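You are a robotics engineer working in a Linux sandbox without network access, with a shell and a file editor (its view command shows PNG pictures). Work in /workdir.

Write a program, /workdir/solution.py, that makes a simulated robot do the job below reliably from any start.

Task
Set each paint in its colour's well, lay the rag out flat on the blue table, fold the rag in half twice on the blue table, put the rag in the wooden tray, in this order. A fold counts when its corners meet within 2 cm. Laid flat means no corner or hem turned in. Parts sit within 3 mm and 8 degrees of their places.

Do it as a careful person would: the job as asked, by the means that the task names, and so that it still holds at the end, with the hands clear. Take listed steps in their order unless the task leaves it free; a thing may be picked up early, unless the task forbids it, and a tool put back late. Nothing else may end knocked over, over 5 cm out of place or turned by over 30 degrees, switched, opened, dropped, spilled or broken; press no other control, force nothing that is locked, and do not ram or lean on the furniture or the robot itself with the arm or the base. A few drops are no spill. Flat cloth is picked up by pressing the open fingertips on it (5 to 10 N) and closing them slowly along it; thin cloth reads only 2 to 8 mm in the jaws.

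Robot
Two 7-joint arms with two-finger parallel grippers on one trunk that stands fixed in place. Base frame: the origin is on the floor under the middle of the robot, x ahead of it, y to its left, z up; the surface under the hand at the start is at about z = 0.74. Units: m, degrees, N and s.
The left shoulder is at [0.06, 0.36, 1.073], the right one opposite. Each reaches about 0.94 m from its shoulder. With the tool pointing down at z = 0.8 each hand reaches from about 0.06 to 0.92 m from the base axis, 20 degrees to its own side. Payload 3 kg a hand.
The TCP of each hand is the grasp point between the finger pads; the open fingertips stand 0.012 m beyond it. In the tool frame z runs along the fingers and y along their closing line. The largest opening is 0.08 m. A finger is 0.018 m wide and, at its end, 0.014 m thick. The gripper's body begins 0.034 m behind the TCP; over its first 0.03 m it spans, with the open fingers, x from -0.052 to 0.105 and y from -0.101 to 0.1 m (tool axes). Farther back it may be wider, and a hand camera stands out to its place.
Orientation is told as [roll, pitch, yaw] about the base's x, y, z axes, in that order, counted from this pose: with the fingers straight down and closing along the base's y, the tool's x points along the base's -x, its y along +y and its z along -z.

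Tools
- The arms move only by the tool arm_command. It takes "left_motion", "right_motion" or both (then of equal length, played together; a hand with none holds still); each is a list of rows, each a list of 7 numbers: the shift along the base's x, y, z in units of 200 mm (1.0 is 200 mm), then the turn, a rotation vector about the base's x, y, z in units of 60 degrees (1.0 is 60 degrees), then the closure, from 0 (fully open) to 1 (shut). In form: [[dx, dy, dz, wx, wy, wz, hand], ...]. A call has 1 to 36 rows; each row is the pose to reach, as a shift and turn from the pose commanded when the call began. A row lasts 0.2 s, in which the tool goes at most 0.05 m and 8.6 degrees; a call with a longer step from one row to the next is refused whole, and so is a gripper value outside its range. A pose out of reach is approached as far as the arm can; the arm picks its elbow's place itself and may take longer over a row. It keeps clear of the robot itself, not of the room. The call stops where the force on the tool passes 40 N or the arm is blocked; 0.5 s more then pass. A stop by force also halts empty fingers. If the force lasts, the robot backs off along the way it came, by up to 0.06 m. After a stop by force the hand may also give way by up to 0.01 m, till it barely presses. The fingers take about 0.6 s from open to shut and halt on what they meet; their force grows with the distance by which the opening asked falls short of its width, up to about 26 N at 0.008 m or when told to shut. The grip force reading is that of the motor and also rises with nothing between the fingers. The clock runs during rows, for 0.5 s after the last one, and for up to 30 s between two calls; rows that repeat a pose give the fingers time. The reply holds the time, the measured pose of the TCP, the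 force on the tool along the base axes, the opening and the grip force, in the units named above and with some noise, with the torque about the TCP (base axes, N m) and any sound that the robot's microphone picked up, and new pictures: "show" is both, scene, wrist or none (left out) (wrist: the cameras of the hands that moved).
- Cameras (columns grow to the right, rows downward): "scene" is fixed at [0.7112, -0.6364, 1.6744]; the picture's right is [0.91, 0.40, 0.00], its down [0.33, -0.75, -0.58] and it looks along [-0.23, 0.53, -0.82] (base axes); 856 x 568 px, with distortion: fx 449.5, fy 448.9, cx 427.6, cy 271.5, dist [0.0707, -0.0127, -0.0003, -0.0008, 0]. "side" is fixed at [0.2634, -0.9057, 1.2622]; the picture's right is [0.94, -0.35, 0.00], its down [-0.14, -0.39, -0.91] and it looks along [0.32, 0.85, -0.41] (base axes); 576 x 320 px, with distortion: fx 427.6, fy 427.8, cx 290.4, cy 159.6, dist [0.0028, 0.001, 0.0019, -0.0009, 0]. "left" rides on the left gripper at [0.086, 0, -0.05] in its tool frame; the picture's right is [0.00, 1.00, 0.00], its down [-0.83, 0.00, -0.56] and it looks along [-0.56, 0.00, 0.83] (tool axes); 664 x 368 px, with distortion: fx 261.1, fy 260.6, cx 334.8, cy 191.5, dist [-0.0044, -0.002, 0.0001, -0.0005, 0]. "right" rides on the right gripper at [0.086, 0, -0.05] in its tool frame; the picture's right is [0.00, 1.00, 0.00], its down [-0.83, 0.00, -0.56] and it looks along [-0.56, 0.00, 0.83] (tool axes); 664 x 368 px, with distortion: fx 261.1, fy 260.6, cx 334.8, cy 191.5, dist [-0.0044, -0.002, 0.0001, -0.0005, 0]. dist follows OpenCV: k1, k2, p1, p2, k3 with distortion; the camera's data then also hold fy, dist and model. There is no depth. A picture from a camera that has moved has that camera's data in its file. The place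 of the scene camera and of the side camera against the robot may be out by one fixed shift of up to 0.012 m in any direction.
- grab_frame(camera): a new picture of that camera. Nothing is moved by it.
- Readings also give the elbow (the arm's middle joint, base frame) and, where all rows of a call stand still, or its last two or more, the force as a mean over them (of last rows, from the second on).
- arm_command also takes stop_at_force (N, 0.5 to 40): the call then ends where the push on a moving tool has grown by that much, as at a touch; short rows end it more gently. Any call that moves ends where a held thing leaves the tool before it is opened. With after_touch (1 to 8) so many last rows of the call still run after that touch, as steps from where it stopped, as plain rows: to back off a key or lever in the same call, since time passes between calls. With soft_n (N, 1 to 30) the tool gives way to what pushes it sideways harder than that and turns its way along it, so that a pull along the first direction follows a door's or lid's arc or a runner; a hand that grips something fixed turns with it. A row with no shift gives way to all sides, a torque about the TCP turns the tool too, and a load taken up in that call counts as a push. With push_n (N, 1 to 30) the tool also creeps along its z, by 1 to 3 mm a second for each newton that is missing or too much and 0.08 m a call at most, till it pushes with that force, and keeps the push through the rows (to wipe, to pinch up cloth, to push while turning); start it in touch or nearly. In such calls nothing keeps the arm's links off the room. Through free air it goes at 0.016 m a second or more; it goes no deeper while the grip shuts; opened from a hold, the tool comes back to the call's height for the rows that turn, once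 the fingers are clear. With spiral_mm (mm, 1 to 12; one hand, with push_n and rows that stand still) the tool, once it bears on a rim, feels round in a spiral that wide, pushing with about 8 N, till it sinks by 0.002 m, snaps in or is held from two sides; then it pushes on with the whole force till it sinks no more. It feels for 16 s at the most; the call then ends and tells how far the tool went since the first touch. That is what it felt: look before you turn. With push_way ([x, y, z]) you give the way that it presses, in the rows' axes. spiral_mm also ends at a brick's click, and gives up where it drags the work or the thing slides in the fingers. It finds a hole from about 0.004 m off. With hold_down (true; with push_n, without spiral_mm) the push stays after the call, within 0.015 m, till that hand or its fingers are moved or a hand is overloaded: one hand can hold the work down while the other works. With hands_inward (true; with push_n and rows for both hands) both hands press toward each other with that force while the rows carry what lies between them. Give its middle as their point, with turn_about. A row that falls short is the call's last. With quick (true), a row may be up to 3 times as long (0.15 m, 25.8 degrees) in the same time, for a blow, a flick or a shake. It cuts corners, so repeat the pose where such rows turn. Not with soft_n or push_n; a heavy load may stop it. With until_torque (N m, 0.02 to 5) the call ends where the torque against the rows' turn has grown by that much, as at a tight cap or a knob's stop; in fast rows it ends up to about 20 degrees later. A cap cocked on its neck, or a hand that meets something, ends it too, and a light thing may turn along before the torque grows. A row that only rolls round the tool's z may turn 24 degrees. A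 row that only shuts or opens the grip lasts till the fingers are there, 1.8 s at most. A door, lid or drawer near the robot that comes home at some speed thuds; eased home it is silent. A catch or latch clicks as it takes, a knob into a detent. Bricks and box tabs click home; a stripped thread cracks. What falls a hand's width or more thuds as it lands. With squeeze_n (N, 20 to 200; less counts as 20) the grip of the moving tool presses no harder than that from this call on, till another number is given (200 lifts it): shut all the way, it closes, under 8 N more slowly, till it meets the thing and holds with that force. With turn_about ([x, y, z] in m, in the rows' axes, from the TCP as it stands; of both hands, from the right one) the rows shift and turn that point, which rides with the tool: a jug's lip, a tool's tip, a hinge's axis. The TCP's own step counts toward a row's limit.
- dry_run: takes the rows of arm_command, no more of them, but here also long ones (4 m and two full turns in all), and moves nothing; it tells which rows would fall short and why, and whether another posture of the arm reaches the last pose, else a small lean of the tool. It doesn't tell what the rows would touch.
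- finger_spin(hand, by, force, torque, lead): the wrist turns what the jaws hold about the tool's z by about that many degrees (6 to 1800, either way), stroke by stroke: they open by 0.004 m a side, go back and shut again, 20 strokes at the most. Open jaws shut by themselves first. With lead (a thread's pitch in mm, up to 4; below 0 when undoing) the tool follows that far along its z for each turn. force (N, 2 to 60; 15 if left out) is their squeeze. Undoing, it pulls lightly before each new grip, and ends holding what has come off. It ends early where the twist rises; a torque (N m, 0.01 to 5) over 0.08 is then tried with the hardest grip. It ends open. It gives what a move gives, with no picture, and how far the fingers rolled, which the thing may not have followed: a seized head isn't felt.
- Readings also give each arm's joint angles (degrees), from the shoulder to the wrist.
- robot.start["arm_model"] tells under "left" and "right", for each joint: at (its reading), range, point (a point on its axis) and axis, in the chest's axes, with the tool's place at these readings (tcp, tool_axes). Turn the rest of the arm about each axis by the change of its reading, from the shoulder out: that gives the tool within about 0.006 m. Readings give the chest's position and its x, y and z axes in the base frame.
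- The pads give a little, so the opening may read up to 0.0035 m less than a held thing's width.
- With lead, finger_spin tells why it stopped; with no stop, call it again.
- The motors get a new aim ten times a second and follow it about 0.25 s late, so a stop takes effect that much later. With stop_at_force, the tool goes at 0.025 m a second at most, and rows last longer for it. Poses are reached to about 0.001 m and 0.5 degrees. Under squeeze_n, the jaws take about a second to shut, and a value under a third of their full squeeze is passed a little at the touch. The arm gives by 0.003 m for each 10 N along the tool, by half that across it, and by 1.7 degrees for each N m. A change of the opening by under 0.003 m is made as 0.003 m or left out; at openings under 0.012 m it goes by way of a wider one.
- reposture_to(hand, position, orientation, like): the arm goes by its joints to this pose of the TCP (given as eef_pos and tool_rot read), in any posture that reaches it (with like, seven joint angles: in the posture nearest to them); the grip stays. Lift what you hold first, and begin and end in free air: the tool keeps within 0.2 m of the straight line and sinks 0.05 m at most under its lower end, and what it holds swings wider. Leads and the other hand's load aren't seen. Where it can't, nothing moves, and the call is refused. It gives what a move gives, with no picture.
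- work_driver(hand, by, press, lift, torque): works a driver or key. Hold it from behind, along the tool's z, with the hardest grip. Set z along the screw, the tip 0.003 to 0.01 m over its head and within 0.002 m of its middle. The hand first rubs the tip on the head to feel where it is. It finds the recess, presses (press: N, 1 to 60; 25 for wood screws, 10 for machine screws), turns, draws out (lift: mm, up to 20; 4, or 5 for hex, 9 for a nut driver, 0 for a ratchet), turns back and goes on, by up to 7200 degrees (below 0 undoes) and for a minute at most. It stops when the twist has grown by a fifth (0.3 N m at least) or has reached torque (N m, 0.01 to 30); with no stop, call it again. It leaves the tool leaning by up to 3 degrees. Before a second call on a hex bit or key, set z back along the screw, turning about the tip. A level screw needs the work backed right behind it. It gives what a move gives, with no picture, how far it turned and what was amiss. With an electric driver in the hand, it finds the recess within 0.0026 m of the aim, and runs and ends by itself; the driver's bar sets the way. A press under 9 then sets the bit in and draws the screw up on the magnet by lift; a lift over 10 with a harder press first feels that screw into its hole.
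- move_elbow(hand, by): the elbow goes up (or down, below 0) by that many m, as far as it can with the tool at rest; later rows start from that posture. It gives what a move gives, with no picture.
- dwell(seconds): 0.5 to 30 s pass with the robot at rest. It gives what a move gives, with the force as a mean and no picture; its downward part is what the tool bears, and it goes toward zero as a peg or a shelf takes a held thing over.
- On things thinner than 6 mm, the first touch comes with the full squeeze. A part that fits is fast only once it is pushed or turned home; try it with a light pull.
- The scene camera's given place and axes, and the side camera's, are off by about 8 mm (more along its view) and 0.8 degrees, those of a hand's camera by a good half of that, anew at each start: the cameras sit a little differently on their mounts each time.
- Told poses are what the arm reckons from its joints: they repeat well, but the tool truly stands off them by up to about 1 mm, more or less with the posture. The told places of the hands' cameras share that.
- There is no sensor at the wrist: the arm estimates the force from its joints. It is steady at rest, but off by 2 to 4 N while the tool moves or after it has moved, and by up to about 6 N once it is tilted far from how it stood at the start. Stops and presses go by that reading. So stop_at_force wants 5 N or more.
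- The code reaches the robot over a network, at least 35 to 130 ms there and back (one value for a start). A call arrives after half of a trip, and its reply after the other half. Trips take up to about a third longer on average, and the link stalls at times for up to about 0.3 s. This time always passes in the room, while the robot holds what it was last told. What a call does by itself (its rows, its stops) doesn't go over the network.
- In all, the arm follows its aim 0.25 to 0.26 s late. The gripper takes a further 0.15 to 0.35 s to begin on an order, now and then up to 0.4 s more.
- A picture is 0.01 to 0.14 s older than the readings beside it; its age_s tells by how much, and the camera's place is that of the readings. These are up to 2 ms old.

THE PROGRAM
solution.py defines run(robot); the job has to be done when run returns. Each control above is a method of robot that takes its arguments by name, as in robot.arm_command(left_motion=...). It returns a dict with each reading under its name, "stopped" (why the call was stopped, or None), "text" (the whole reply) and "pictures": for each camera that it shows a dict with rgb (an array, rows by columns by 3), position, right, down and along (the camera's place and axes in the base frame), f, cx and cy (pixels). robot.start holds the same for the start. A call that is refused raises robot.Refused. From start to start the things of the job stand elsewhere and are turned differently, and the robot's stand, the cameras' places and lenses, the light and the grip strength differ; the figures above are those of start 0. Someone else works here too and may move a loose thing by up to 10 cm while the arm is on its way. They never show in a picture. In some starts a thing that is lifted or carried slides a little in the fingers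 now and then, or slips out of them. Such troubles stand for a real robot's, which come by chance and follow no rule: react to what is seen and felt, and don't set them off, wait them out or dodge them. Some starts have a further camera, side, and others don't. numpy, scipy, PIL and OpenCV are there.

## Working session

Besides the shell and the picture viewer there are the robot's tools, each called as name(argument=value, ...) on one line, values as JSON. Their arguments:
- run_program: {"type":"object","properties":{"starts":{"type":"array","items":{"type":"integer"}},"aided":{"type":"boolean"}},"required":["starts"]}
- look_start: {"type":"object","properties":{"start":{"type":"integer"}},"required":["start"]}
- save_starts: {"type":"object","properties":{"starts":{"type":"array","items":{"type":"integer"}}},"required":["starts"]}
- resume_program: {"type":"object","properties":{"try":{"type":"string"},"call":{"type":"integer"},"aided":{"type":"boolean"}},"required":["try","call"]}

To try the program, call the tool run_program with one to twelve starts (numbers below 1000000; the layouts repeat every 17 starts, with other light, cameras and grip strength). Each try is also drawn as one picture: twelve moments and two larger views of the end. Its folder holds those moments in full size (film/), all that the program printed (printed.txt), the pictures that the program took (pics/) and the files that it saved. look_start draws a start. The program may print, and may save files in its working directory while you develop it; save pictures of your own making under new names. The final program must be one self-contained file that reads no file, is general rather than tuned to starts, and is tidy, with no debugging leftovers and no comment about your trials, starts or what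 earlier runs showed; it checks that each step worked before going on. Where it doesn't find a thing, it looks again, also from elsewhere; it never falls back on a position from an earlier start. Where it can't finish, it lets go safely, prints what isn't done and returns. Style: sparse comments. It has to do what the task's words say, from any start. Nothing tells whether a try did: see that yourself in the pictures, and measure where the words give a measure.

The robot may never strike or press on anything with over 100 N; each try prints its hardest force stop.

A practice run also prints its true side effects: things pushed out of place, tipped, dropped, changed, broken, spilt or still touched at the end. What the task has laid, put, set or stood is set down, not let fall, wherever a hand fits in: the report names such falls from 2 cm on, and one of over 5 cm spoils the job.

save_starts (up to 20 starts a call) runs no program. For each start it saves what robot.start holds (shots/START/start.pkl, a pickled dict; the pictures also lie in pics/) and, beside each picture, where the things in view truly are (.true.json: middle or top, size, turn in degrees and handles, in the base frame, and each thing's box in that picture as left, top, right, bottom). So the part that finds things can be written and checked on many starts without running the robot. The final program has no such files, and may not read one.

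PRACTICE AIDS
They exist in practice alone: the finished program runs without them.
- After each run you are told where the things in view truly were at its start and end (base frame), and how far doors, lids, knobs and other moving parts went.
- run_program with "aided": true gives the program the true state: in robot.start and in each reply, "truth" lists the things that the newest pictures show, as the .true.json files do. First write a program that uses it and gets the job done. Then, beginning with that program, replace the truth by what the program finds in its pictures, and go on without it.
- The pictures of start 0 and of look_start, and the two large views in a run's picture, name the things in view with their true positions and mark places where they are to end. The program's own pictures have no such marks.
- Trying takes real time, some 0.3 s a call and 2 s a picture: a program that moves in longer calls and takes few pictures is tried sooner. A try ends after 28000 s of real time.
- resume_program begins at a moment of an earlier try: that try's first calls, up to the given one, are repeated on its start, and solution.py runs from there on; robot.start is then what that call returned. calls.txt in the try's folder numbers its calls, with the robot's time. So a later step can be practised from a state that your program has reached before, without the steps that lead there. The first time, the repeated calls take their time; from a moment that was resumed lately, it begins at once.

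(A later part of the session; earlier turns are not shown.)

```bash
cd /workdir; ls; cat mk.sh; wc -l src/* dev/*.py; cat src/core.py
```

```text
dev
mk.sh
pics
runs
shots
solution.py
src
start0
#!/bin/bash
# mk.sh devfile
cd /workdir; cat src/core.py src/see.py src/patch.py src/paints.py $(ls src/table.py src/rag.py src/cloth.py 2>/dev/null) dev/spy.py dev/x.py dev/$1.py > solution.py; python -m pyflakes solution.py 2>/dev/null; python -c "import ast;ast.parse(open('/workdir/solution.py').read())"
   188 src/core.py
   222 src/paints.py
    67 src/patch.py
    56 src/see.py
   211 dev/base0.py
    15 dev/c1.py
     9 dev/crop.py
    25 dev/e1.py
    12 dev/e10.py
    44 dev/e11.py
    45 dev/e12.py
    11 dev/e13.py
    15 dev/e14.py
    17 dev/e15.py
    15 dev/e16.py
    22 dev/e17.py
    10 dev/e18.py
    24 dev/e19.py
    29 dev/e2.py
    21 dev/e20.py
    19 dev/e21.py
    12 dev/e22.py
    13 dev/e23.py
    11 dev/e24.py
    16 dev/e25.py
     2 dev/e26.py
     2 dev/e27.py
    37 dev/e3.py
    23 dev/e4.py
    39 dev/e5.py
    42 dev/e6.py
    24 dev/e6a.py
    31 dev/e7.py
    19 dev/e8.py
    14 dev/e9.py
    48 dev/lay.py
    19 dev/ld.py
    19 dev/m1.py
    13 dev/mont.py
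     8 dev/p1.py
    14 dev/q1.py
    17 dev/q2.py
    16 dev/q3.py
    17 dev/q4.py
    22 dev/q5.py
    11 dev/rect.py
    11 dev/sheet.py
    36 dev/spy.py
    17 dev/t1.py
    37 dev/t2.py
    16 dev/t3.py
    13 dev/t4.py
     5 dev/t5.py
     6 dev/t6.py
    11 dev/t7.py
   182 dev/x.py
  1900 total
"""Sets the paints in their wells, lays the rag flat, folds it twice and puts it in the wooden tray."""
import itertools

import cv2
import numpy as np
from scipy.optimize import least_squares
from scipy.spatial.transform import Rotation

cv2.setNumThreads(1)

HANDS = ('left', 'right')
SHOULDER = {'left': np.array([0.06, 0.36, 1.073]), 'right': np.array([0.06, -0.36, 1.073])}
CAMERA_MOUNT = np.array([0.086, 0.0, -0.05])
CAMERA_PITCH = 34.0
SIGHT = np.array([-0.47, 0.0, 0.88])
TABLE_Z = 0.74
OPEN = 0.08
FULL_STRETCH = 0.703


class Trouble(Exception):
    """A step can't be done."""


def way(angle):
    return np.array([np.cos(np.radians(angle)), np.sin(np.radians(angle))])


def bearing(v):
    return float(np.degrees(np.arctan2(v[1], v[0])))


def unit(v):
    return v / max(np.linalg.norm(v), 1e-9)


def wrap(angle, period=360.0):
    return (angle + period / 2) % period - period / 2


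def at(xy, z):
    return np.array([xy[0], xy[1], z])


def facing(yaw, pitch=0.0, roll=0.0):
    """Tool axes. The fingers close across the yaw; the camera is on the side opposite to it."""
    return Rotation.from_euler('xyz', [roll, pitch, yaw], degrees=True).as_matrix() @ np.diag([-1.0, 1.0, -1.0])


def tipped(axes, toward, angle):
    """The axes with the fingers swung toward a bearing."""
    return Rotation.from_rotvec(at(way(toward - 90), 0) * angle, degrees=True).as_matrix() @ axes


def stretch(hand, point, axes):
    """Distance from the shoulder to the wrist."""
    z = axes[:, 2]
    d = point - 0.207 * z - SHOULDER[hand]
    return np.linalg.norm(d - 0.088 * unit(d - (d @ z) * z))


def within_reach(hand, point, axes):
    """The axes, swung outward no more than the reach demands."""
    out = bearing(point - SHOULDER[hand])
    leaning = axes
    for angle in np.arange(0.5, 45, 0.5):
        if stretch(hand, point, leaning) < FULL_STRETCH:
            break
        leaning = tipped(axes, out, angle)
    return leaning


def free_yaw(hand, point):
    """The yaw at the middle of the wrist's range."""
    return bearing(point[:2] - SHOULDER[hand][:2]) + (45 if hand == 'right' else -45)


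def yaw_margin(hand, point, yaw):
    """Degrees left to the wrist's stop."""
    return 164 - abs(wrap(yaw - free_yaw(hand, point)))


def angle_between(a, b):
    return np.degrees(np.arccos(np.clip((np.trace(a @ b.T) - 1) / 2, -1, 1)))


def between(hand, start, goal, count):
    """Poses on the way to a goal, turning the way round that the wrist can go."""
    def numbers(point, axes, opening):
        roll, pitch, yaw = Rotation.from_matrix(axes @ facing(0)).as_euler('xyz', degrees=True)
        middle = free_yaw(hand, point)
        return np.r_[point, middle + wrap(yaw - middle), pitch, roll, opening]
    a, b = numbers(*start), numbers(*goal)
    steps = [a + (b - a) * (i + 1) / count for i in range(count)]
    return [(s[:3], within_reach(hand, s[:3], facing(*s[3:6])), s[6]) for s in steps]


class Rig:
    """The two arms, moved through way points (position, axes, opening); None keeps a value."""

    def __init__(self, robot):
        self.robot = robot
        self.reply = robot.start
        self.opening = {h: OPEN for h in HANDS}
        self.camera_error = {h: np.zeros(6) for h in HANDS}

    def place(self, hand):
        return np.array(self.reply[hand + '_eef_pos'], float)

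    def axes(self, hand):
        roll, pitch, yaw = self.reply[hand + '_tool_rot']
        return facing(yaw, pitch, roll)

    def gap(self, hand):
        return self.reply[hand + '_finger_gap']

    def rows(self, paths, step, count):
        now = {h: (self.place(h), self.axes(h), self.opening[h]) for h in paths}
        rows = {h: [] for h in paths}
        for points in zip(*paths.values()):
            goal = {h: [old if new is None else new for new, old in zip(point, now[h])] for h, point in zip(paths, points)}
            n = max([count] + [int(np.ceil(np.linalg.norm(goal[h][0] - now[h][0]) / step)) for h in paths])
            for _ in range(8):
                part = {h: between(h, now[h], goal[h], n) for h in paths}
                turn = max(angle_between(a[1], b[1]) for h in paths for a, b in zip([now[h]] + part[h], part[h]))
                if turn < 8.3:
                    break
                n = max(n + 1, int(n * min(turn / 8.3, 2)))
            for h in paths:
                rows[h] += part[h]
                now[h] = part[h][-1]
        return rows

    def move(self, step=0.045, count=1, rest=0, **options):
        """Returns whether all rows ran."""
        paths = {h: options.pop(h) for h in HANDS if h in options}
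        rows = self.rows({h: p if isinstance(p, list) else [p] for h, p in paths.items()}, step, count)
        rows = {h: r + r[-1:] * rest for h, r in rows.items()}
        total = len(next(iter(rows.values())))
        size = int(np.ceil(total / np.ceil(total / 36)))
        for first in range(0, total, size):
            motion = {}
            for h in rows:
                p0, a0 = self.place(h), self.axes(h)
                motion[h + '_motion'] = [
                    [*map(float, (p - p0) / 0.2), *map(float, Rotation.from_matrix(a @ a0.T).as_rotvec(degrees=True) / 60),
                     float(np.clip(1 - g / OPEN, 0, 1))] for p, a, g in rows[h][first:first + size]]
                self.opening[h] = rows[h][first:first + size][-1][2]
            self.reply = self.robot.arm_command(**motion, **options)
            if self.reply['stopped'] or 'out of reach' in self.reply['text']:
                return False
        return True

    def shift(self, hands, by, opening=None, **options):
        return self.move(**{h: (self.place(h) + by, None, opening) for h in hands}, **options)

    def grip(self, hands, opening, **options):
        return self.move(**{h: (None, None, opening) for h in hands}, **options)

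    def raise_elbow(self, hand):
        try:
            self.reply = self.robot.move_elbow(hand=hand, by=0.2)
        except self.robot.Refused:
            pass

    def view(self, hand):
        return View(self.robot.grab_frame(camera=hand)['pictures'][hand], self.camera_error[hand])

    def look(self, hand, spot, height, yaw, forward=0.0, opening=OPEN):
        """A picture of a spot on the table; the camera looks down and some degrees forward."""
        for lean in range(45):
            axes = tipped(facing(yaw, CAMERA_PITCH - forward), bearing(spot - SHOULDER[hand][:2]), lean)
            sight = axes @ SIGHT
            point = at(spot, TABLE_Z) + sight * height / sight[2] - axes @ CAMERA_MOUNT
            if stretch(hand, point, axes) < FULL_STRETCH:
                break
        self.travel(hand, point, axes, opening)
        return self.view(hand)

    def travel(self, hand, point, axes, opening=None, over=0.84):
        """To a pose, keeping above a height on the way."""
        here = self.place(hand)
        path = [(point, axes, opening)]
        if here[2] < over - 0.005:
            path.insert(0, (at(here, over), None, None))
        if point[2] < over - 0.005:
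            path.insert(-1, (at(point, over), axes, opening))
        return self.move(**{hand: path}, rest=1)
```

```bash
cd /workdir; cat dev/x.py; cat dev/q5.py; cat dev/spy.py
```

```text
START = int(_os.getcwd().split('start')[-1])
SIDE = {'left': 1, 'right': -1}
class X:
    def __init__(s, robot):
        s.r = Spy(robot); s.rig = Rig(s.r); s.r.grab_frame(camera='scene')
        t = s.r.thing('blue table')[0]['top']; s.x0 = t[0] - 0.34; s.cy = t[1]
        s.e = np.array([max(s.x0 + 0.04, 0.44), np.clip(0, s.cy - 0.17, s.cy - 0.12)]); s.o = s.e + [0.16, 0]
    def cs(s, name=None, o=None, a=0):
        o = s.e if o is None else o
        s.r.grab_frame(camera='scene'); t = s.r.thing('rag')[0]; c = np.array(t['own_corners']); s.out = np.array(t['corners'])[:, :2]
        if name:
            d = c[:, :2] - o; D = lambda i, j: int(1000 * np.linalg.norm(c[i] - c[j]))
            log('UV', name, 'u', np.round(d @ way(a) * 1000).astype(int), 'v', np.round(d @ way(a + 90) * 1000).astype(int), 'z', np.round(c[:, 2] * 1000 - 740).astype(int),
                'p', D(0, 1), D(3, 2), 'q', D(0, 3), D(1, 2), 'd', D(0, 2), D(1, 3), 'max', max(D(i, j) for i in range(4) for j in range(4)), 'open', t['lies_open'], 'top', round(t['top_z'] * 1000 - 740), 'gap', s.rig.gap('left'), s.rig.gap('right'))
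        return c[:, :2]
    def pic(s, h, name):
        v = s.rig.view(h); cv2.imwrite(f'v_{name}_{h[0]}.png', v.rgb[..., ::-1]); return v
    def pics(s, name): s.pic('left', name); s.pic('right', name)
    def away(s, h='right'):
        s.rig.travel(h, np.array([0.45, -0.42 if h == 'right' else 0.42, 1.0]), facing(60 if h == 'right' else -60))
    def top(s, name, spot, h=0.33, yaw=-20):
        s.away(); v = s.rig.look('left', spot, h, yaw)
        cv2.imwrite(f't_{name}.png', v.plan(make_grid(spot, 0.21, 0.001), 0.743)[0][::-1, ::-1, ::-1])
    def park(s):
        rig = s.rig; t = s.r.thing('cloth tray')[0]; c = np.array(t['top'][:2]); out = -90 + wrap(t['yaw'] + 90, 90); s.home = (c, out)
        s.slide(c, out, np.array([max(s.x0 + 0.2, 0.5), s.cy - 0.69 + 0.13]), -90)
    def slide(s, c, out, c2, out2):
        rig = s.rig; p = c + 0.116 * way(out)
        rig.travel('right', at(p, 0.80), facing(out + 90), 0.04)
        rig.move(right=(at(p, 0.766), facing(out + 90), None), stop_at_force=8)
        rig.grip(['right'], 0, rest=2, squeeze_n=60)
        rig.move(right=(at(c2 + 0.116 * way(out2), 0.767), facing(out2 + 90), None), step=0.025, rest=1)
        rig.grip(['right'], 0.035, rest=1); rig.shift(['right'], [0, 0, 0.08])
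    def form(s, c, a, w, P, t=0, g=None, **k):
        u, v = way(a), way(a + 90); T = lambda r: Rotation.from_rotvec(at(v, 0) * r, degrees=True).as_matrix()
        return s.rig.move(**{h: [(at(c + u * p[0] + k_ * v * w / 2, p[1]), T(p[2] if len(p) > 2 else 0) @ facing(a - k_ * 90, t), g) for p in P] for h, k_ in SIDE.items()}, **k)
    def down(s, L, R, op, t=0, push=7, a=None):
        rig = s.rig; a = bearing(L - R) - 90 if a is None else a; v = way(a + 90); pts = {}
        for (h, k), p in zip(SIDE.items(), (L, R)):
            for pitch in range(t, 40):
                if stretch(h, at(p, 0.75), facing(a - k * 90, pitch)) < FULL_STRETCH - 0.004: break
            pts[h] = (p, facing(a - k * 90, pitch), k)
        for h in HANDS:
            if rig.place(h)[2] < 0.84: rig.move(**{h: (at(rig.place(h), 0.86), None, None)})
        rig.move(**{h: [(at(p + k * 0.03 * v, 0.86), ax, op)] for h, (p, ax, k) in pts.items()})
        for h in HANDS: rig.raise_elbow(h)
        rig.move(**{h: [(at(p, 0.81), ax, op), (at(p, 0.775), ax, op)] for h, (p, ax, k) in pts.items()}, rest=1)
        for h, (p, ax, k) in pts.items(): rig.move(**{h: (at(p, 0.745), ax, None)}, stop_at_force=6)
        rig.shift(HANDS, [1e-5, 0, 0], rest=1, push_n=push)
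        return (L + R) / 2, a, np.linalg.norm(L - R)
    def corner_pinch(s, cl, cr, body, name, op=0.044, ins=0.018, side=0.012, sweep=0, rows=6, t=0, sl=None, lift=0, stop=0.013):
        rig = s.rig; v = unit(cl - cr); a = bearing(v) - 90; sl = (side, side) if sl is None else sl
        m, a, w = s.down(cl + body * ins * way(a) - sl[0] * v, cr + body * ins * way(a) + sl[1] * v, op, t)
        s.pics(name + '0'); d = body * sweep * (op - stop) / 2 * way(a)
        rig.shift(HANDS, at(d + 1e-5, 0), stop, count=rows, push_n=7)
        if lift:
            s.pics(name + 'g'); rig.shift(HANDS, [0, 0, lift + 0.005]); rig.grip(HANDS, 0.013, count=3); rig.grip(HANDS, 0, rest=2, squeeze_n=26)
        else: rig.grip(HANDS, 0, rest=2, push_n=7, squeeze_n=26)
        s.pics(name + '1'); log('GAP', name, rig.gap('left'), rig.gap('right'))
        if min(rig.gap(h) for h in HANDS) < 0.001: raise Trouble('empty')
        return m + d, a, w
    def hang(s, m, a, w, c, th, w2, z=1.06, t=0, body=1):
        P = []
        for f, zz, du in ((0.0, 0.79, 0.005), (0.1, 0.92, 0.05), (0.4, z - 0.02, 0.06), (1, z, 0)):
            aa = a + f * (th - a); ww = w + f * (w2 - w); cc = m + f * (c - m) + body * du * way(aa)
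            P.append((cc, aa, ww, zz))
        s.rig.move(**{h: [(at(cc + k * way(aa + 90) * ww / 2, zz), facing(aa - k * 90, t), None) for cc, aa, ww, zz in P] for h, k in SIDE.items()}, step=0.03, rest=3)
    def release(s, op=0.044, up=0.07):
        s.rig.grip(HANDS, op, count=2, rest=1); s.rig.shift(HANDS, [0, 0, up], step=0.02)
    def spread(s, out, op=0.046, push=4):
        rig = s.rig
        rig.shift(HANDS, [1e-5, 0, 0], rest=4, push_n=push)
        rig.shift(HANDS, at(out * op / 2, 0), op, count=5, rest=2, push_n=push)
        rig.shift(HANDS, [0, 0, 0.07], step=0.02)
    def ends(s, c, a):
        i = np.argsort(c @ way(a))[2:]; v = way(wrap(a, 180) + 90)
        return c[i[np.argsort(-c[i] @ v)]]
    def flatten(s, edge, th, L, name, **k):
        cl, cr = s.ends(s.cs(), edge); body = -1 if abs(wrap(edge)) < 90 else 1; w2 = 0.294
        m, a, w = s.corner_pinch(cl, cr, body, name, **k)
        o = s.o; sgn = -body; zt = 0.712 + L
        s.hang(m, a, w, o - sgn * 0.19 * way(th), th, w2, z=zt + 0.04, body=body); s.cs(name + 'hang', o, th)
        s.form(o, th, w2, [(sgn * u, z) for u, z in ((-0.18, zt + 0.02), (-0.1, zt - 0.08), (0.04, 0.83), (0.1, 0.78), (0.135, 0.759))], step=0.025, rest=1)
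        s.release(); s.cs(name, o, th); s.top(name, o)
    def zlay(s, m, a, w, e, th, L, w2, name, body, off=0.018, t=0, n=2):
        """e: where the corners are to meet; the fold lies toward body*way(th)."""
        zt = 0.712 + L; F = lambda P: [(body * u, z) for u, z in P]
        s.hang(m, a, w, e - body * 0.03 * way(th), th, w2, z=zt + 0.04, body=body, t=t); s.cs(name + 'hang', e, th)
        s.form(e, th, w2, F([(-0.03, zt + 0.02), (0.04, zt - 0.03), (0.13, zt - 0.095), (L / 2 + 0.01, zt - L / 2 + 0.025)]), t, step=0.02, rest=1)
        c = s.cs(name + 'half', e, th); s.pics(name + 'half')
        ids = np.argsort(body * c @ way(th))[:2]; ids = ids[np.argsort(-c[ids] @ way(th + 90))]
        def frame(c):
            if n == 2: return c[ids].mean(0), bearing(c[ids[0]] - c[ids[1]]) - 90
            return c[ids].mean(0) + s.hem * (w2 / 2 + 0.014) * way(th - 90), th
        e2, th2 = frame(c)
        s.form(e2, th2, w2, F([(L / 2 - 0.03, 0.875), (0.085, 0.835), (0.05, 0.795), (off + 0.01, 0.774)]), t, step=0.02, rest=1)
        c = s.cs(name + 'near', e, th); s.pics(name + 'near'); e2, th2 = frame(c)
        s.form(e2, th2, w2, F([(off, 0.761 if n == 2 else 0.767)]), t, step=0.02, rest=1); s.cs(name + 'down', e, th)
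        s.release(); s.cs(name, e2, th2); s.top(name, e + body * 0.08 * way(th))
    def zfold(s, edge, th, L, **k):
        cl, cr = s.ends(s.cs(), edge); body = -1 if abs(wrap(edge)) < 90 else 1
        m, a, w = s.corner_pinch(cl, cr, body, 'Z', **k)
        s.zlay(m, a, w, s.o - body * 0.08 * way(th), th, L, 0.62 - L - 0.024, 'F1', body)
    def midfold(s, L, R, c0, th, op, stop, n, sgn=1, t=-12, lift=0.004, top=0.95, pull=0.0, roll=0, end=0.766, push=8, drag=0.0):
        rig = s.rig; m, a, w = s.down(L, R, op, t, push); s.cs(n + 'down', m, a); s.pics(n + 'down')
        rig.shift(HANDS, [1e-5, 0, 0], stop, count=max(2, int((op - stop) / 0.006)), push_n=push); s.cs(n + 'gath', m, a)
        if lift:
            rig.shift(HANDS, [0, 0, lift + 0.005]); rig.grip(HANDS, 0.013, count=4); rig.grip(HANDS, 0, rest=2, squeeze_n=26)
        else: rig.grip(HANDS, 0, rest=2, squeeze_n=26, push_n=push)
        s.cs(n + 'shut', m, a); s.pics(n + 'shut')
        s.form(m, a, w, [(0, 0.83), (0, top)], t, step=0.02, rest=1); w += pull
        s.form(c0, th, w, [(-0.10 * sgn, top, sgn * roll)], t, step=0.025, rest=4); s.cs(n + 'hang', c0, th); s.pics(n + 'hang')
        e = min(roll, 15)
        P = [(-0.10, 0.915, roll), (-0.05, 0.885, roll), (0.0, 0.85, roll), (0.045, 0.81, min(roll, 30)), (0.075, end + e * 0.0005, e)]
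        s.form(c0, th, w, [(sgn * u, z, sgn * r) for u, z, r in P], t, step=0.02, rest=1); s.cs(n + 'laid', c0, th); s.pics(n + 'laid')
        s.release(0.03); c = s.cs(n, c0, th); s.top(n, c0, 0.28); return c
    def smooth(s, i, j, want, name, push=4, ins=0.02):
        rig = s.rig; c = s.cs(); L, R = c[i], c[j]; v = unit(L - R); d = np.clip(want - np.linalg.norm(L - R), 0.004, 0.04)
        s.down(L - ins * v, R + ins * v, 0.0, push=push, a=0)
        rig.move(**{h: (rig.place(h) + at(k * v * d / 2, 0), None, None) for h, k in SIDE.items()}, count=4, rest=2, push_n=push)
        s.cs(name + 'pull', s.o); rig.shift(HANDS, [0, 0, 0.06], step=0.02); s.cs(name, s.o)
    def ridge(s, L, R, op, stop, n, t=0, lift=0.004, push=8):
        rig = s.rig; m, a, w = s.down(L, R, op, t, push); s.cs(n + 'down', m, a)
        rig.shift(HANDS, [1e-5, 0, 0], stop, count=max(2, int((op - stop) / 0.007)), push_n=push); s.cs(n + 'gath', m, a); s.pics(n + 'gath')
        if lift:
            rig.shift(HANDS, [0, 0, lift + 0.005]); rig.grip(HANDS, 0, squeeze_n=26)
        else: rig.grip(HANDS, 0, squeeze_n=26, push_n=push)
        s.cs(n + 'shut', m, a); s.pics(n + 'shut')
        s.form(m, a, w, [(0, 0.83), (0, 0.935)], t, step=0.025)
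        return w
    def lay(s, c0, th, w, n, t=0, sgn=-1, roll=45, hi=0, iron=0):
        rig = s.rig; F = lambda P: [(sgn * u, z, sgn * r) for u, z, r in P]
        s.form(c0, th, w, F([(-0.13, 0.925, roll)]), t, step=0.03, rest=2); s.cs(n + 'hang', c0, th); s.pics(n + 'hang')
        P = [(-0.11, 0.891, roll), (-0.04, 0.878, roll), (0.015, 0.845, roll), (0.048, 0.815, min(roll, 45))]
        P += [(0.058, 0.80, 40)] if hi else [(0.056, 0.79, min(roll, 27)), (0.06, 0.768 if t == 0 else 0.772, 10)]
        s.form(c0, th, w, F(P), t, step=0.02, rest=1); s.cs(n + 'laid', c0, th)
        rig.grip(HANDS, 0.026); rig.shift(HANDS, at(sgn * 0.02 * way(th), 0.045), step=0.02)
        c = s.cs(n, c0, th)
        if iron:
            for ww in (w, 0.15)[:iron]:
                s.form(c0, th, ww, F([(0.055, 0.80, 0), (0.055, 0.778, 0), (0.066, 0.768, 0), (0.072, 0.7555, 0), (0.072, 0.79, 0)]), t or -4, g=0.0, step=0.012)
            c = s.cs(n + 'iron', c0, th)
        s.top(n, c0, 0.28); return c
    def ridge2(s, L, R, stages, n, t=-12, push=8):
        rig = s.rig; m, a, w = s.down(L, R, stages[0][0], t, push); s.cs(n + 'down', m, a)
        for i, (op, stop, lift) in enumerate(stages):
            if i:
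                rig.shift(HANDS, [0, 0, 0.012], op, count=3)
                for h in HANDS: rig.move(**{h: (at(rig.place(h), 0.745), None, None)}, stop_at_force=6)
                rig.shift(HANDS, [1e-5, 0, 0], rest=1, push_n=push)
            rig.shift(HANDS, [1e-5, 0, 0], stop, count=max(2, int((op - stop) / 0.007)), push_n=push); s.cs(n + 'gath', m, a); s.pics(n + 'gath')
            if lift is None: continue
            rig.shift(HANDS, [0, 0, lift + 0.005]); rig.grip(HANDS, 0, squeeze_n=26); s.cs(n + 'shut', m, a); s.pics(n + 'shut')
        s.form(m, a, w, [(0, 0.83), (0, 0.935)], t, step=0.025)
        return w
    def press(s, c0, th, w, sgn, t, u=0.068, z=0.745):
        F = lambda P: [(sgn * u, z, 0) for u, z in P]
        s.form(c0, th, w, F([(u - 0.014, 0.805), (u - 0.014, 0.785), (u, 0.772)]), t, g=0.0, step=0.015)
        for h in HANDS: s.rig.move(**{h: (at(s.rig.place(h)[:2] + sgn * 0.004 * way(th), z), None, None)}, stop_at_force=6)
        s.rig.shift(HANDS, [0, 0, 0.05], step=0.02)
    def strip(s, c):
        i = np.argsort(c @ way(-45)); S = c.mean(0); u = unit(c[i[2:]].sum(0) - c[i[:2]].sum(0)); v = way(bearing(u) + 90)
        W = np.sort((s.out - S) @ v)[:2].mean(); h = min(((c[0] + c[1]) / 2 - S) @ v, ((c[2] + c[3]) / 2 - S) @ v)
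        return S + h * v, S + W * v, v
    def lay2(s, c0, th, w, n, t=-12, sgn=-1, roll=15, L=0.138, low=0.759, drag=0.02):
        rig = s.rig; F = lambda P: [(sgn * u, z, sgn * r) for u, z, r in P]; e = L - 0.085; z = 0.74 + L
        s.form(c0, th, w, F([(-0.15, z + 0.025, roll)]), t, step=0.03, rest=2); s.cs(n + 'hang', c0, th)
        P = [(-0.135, z - 0.007, roll), (-0.06, z - 0.018, roll), (e - 0.06, 0.825, roll), (e - 0.03 - drag / 2, 0.795, min(roll, 30)), (e - drag, 0.772, 10)]
        s.form(c0, th, w, F(P), t, step=0.02, rest=1); s.cs(n + 'mid', c0, th)
        s.form(c0, th, w, F([(e - drag * 0.7, low, 4), (e, low, 4)]), t, step=0.01, rest=1); s.cs(n + 'laid', c0, th); s.pics(n + 'laid')
        rig.grip(HANDS, 0.022); rig.shift(HANDS, at(sgn * 0.008 * way(th), 0.055), step=0.02)
        s.cs(n, c0, th); return e
    def pat(s, c0, n, hold=1, g=0.03):
        rig = s.rig; c = s.cs(); mid = s.out.mean(0); b = way(45 + 90 * round((bearing(c.mean(0) - mid) - 45) / 90)); p = c @ b
        goal = c[np.argmin(p)]; start = goal + (p.max() - p.min() + 0.016) * b
        if hold:
            q = mid - 0.06 * b; rig.travel('right', at(q, 0.79), facing(90, -8), 0.0); rig.move(right=(at(q, 0.745), None, None), stop_at_force=6)
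        else: s.away()
        yaw = bearing(-b); rig.travel('left', at(start, 0.775), facing(yaw), g); rig.move(left=(at(start, 0.745), None, None), stop_at_force=6)
        rig.move(left=(at(goal - 0.008 * b, rig.place('left')[2]), None, None), step=0.004, rest=1, push_n=4); s.cs(n + 'in', c0, 0); s.pic('left', n)
        rig.shift(['left'], at(0.012 * b, 0.003)); rig.shift(HANDS, [0, 0, 0.06], step=0.02); s.cs(n, c0, 0)

def run(robot):
    x = X(robot); rig = x.rig; k = START // 17 % 12
    x.away('left'); x.park()
    x.flatten(0, 0, 0.32, 'A')
    x.smooth(3, 1, 0.456, 'S1'); x.smooth(0, 2, 0.450, 'S2')
    c = x.cs(); L, R = (c[0] + c[3]) / 2, (c[1] + c[2]) / 2; v = unit(L - R)
    w = x.ridge(L - 0.016 * v, R + 0.016 * v, 0.058, 0.024, 'F1', lift=0.002)
    c0 = x.o + [0, 0.03]; c = x.lay(c0, 45, w, 'F1', roll=25)
    H, W, v = x.strip(c); sgn, roll = [(-1, 15), (1, 15), (1, 40)][k % 3]; log('VAR', sgn, roll, 'press', k // 3 % 2, 'hold', k // 6)
    w = x.ridge2(H - 0.014 * v, W + 0.024 * v, [(0.06, 0.036, 0.004), (0.072, 0.036, 0.004)], 'F2')
    e = x.lay2(x.o, 0, w, 'F2', sgn=sgn, roll=roll)
    if k // 3 % 2:
        x.press(x.o, 0, w, sgn, -12, u=e + 0.026); x.cs('F2iron', x.o, 0)
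        x.top('F2', x.o, 0.28)
    else:
        x.form(x.o, 0, w, [(sgn * (e + 0.008), 0.81), (sgn * (e + 0.008), 0.761)], -12, g=0.045, step=0.015); x.pics('T0')
        x.form(x.o, 0, w, [(sgn * (e - 0.002), 0.761)], -12, g=0.013, count=4); rig.grip(HANDS, 0, squeeze_n=26); x.cs('Tshut', x.o, 0)
        x.form(x.o, 0, w, [(sgn * (e - 0.02), 0.83), (0, 0.91)], -12, step=0.025)
        x.lay2(x.o, 0, w, 'T', sgn=sgn, roll=roll)
    if sgn < 0: x.pat(x.o, 'P', k // 6)
    x.top('P', x.o, 0.28)


import os as _os, time as _time, json as _json
_LOG = open('log.txt', 'w')
def log(*a): print(*a, file=_LOG, flush=True)
np.set_printoptions(precision=4, suppress=True, linewidth=200)
_T0 = _time.time(); LIMIT = 1800
class Spy:
    def __init__(s, r):
        s.r = r; s.start = r.start; s.Refused = r.Refused; s.n = 0; s.truth = r.start.get('truth'); s.last = r.start
    def __getattr__(s, name):
        f = getattr(s.r, name)
        def call(**k):
            t0 = _time.time()
            if t0 - _T0 > LIMIT: raise SystemError('time')
            r = f(**k); s.n += 1
            if r.get('truth'): s.truth = r['truth']
            if name == 'grab_frame':
                log(f"#{s.n} pic {k['camera']}")
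                if r.get('truth'): _json.dump(r['truth'], open(f'truth_{s.n}.json', 'w'))
                return r
            s.last = r
            hs = [h for h in ('left', 'right') if h + '_motion' in k or k.get('hand') == h]
            o = ' '.join(f'{a}={v}' for a, v in k.items() if not a.endswith('_motion'))
            log(f"#{s.n} t={r.get('time')} ({_time.time()-t0:.0f}s) {name if name!='arm_command' else len(k[hs[0]+'_motion'])} {o}")
            for h in hs: log(f"    {h[0]} {r[h+'_eef_pos']} {r[h+'_tool_rot']} F={r[h+'_contact_force']} gap={r[h+'_finger_gap']} gf={r[h+'_grasp_force']} q={[round(x) for x in r[h+'_joint angles']]}")
            if r.get('stopped'): log('    STOP', r['stopped'])
            for l in r['text'].split('\n'):
                if l and not l.startswith(('left_', 'right_', 'time', 'chest', 'stopped in', 'stops so far')) and 'joints allow' not in l: log('    TEXT', l)
            return r
        return call
    def thing(s, name): return [t for t in s.truth if t['name'] == name]
def variant(tag):
    for i in range(100):
        try: _os.mkdir(f'/tmp/var_{tag}_{i}'); return i
        except FileExistsError: pass
```

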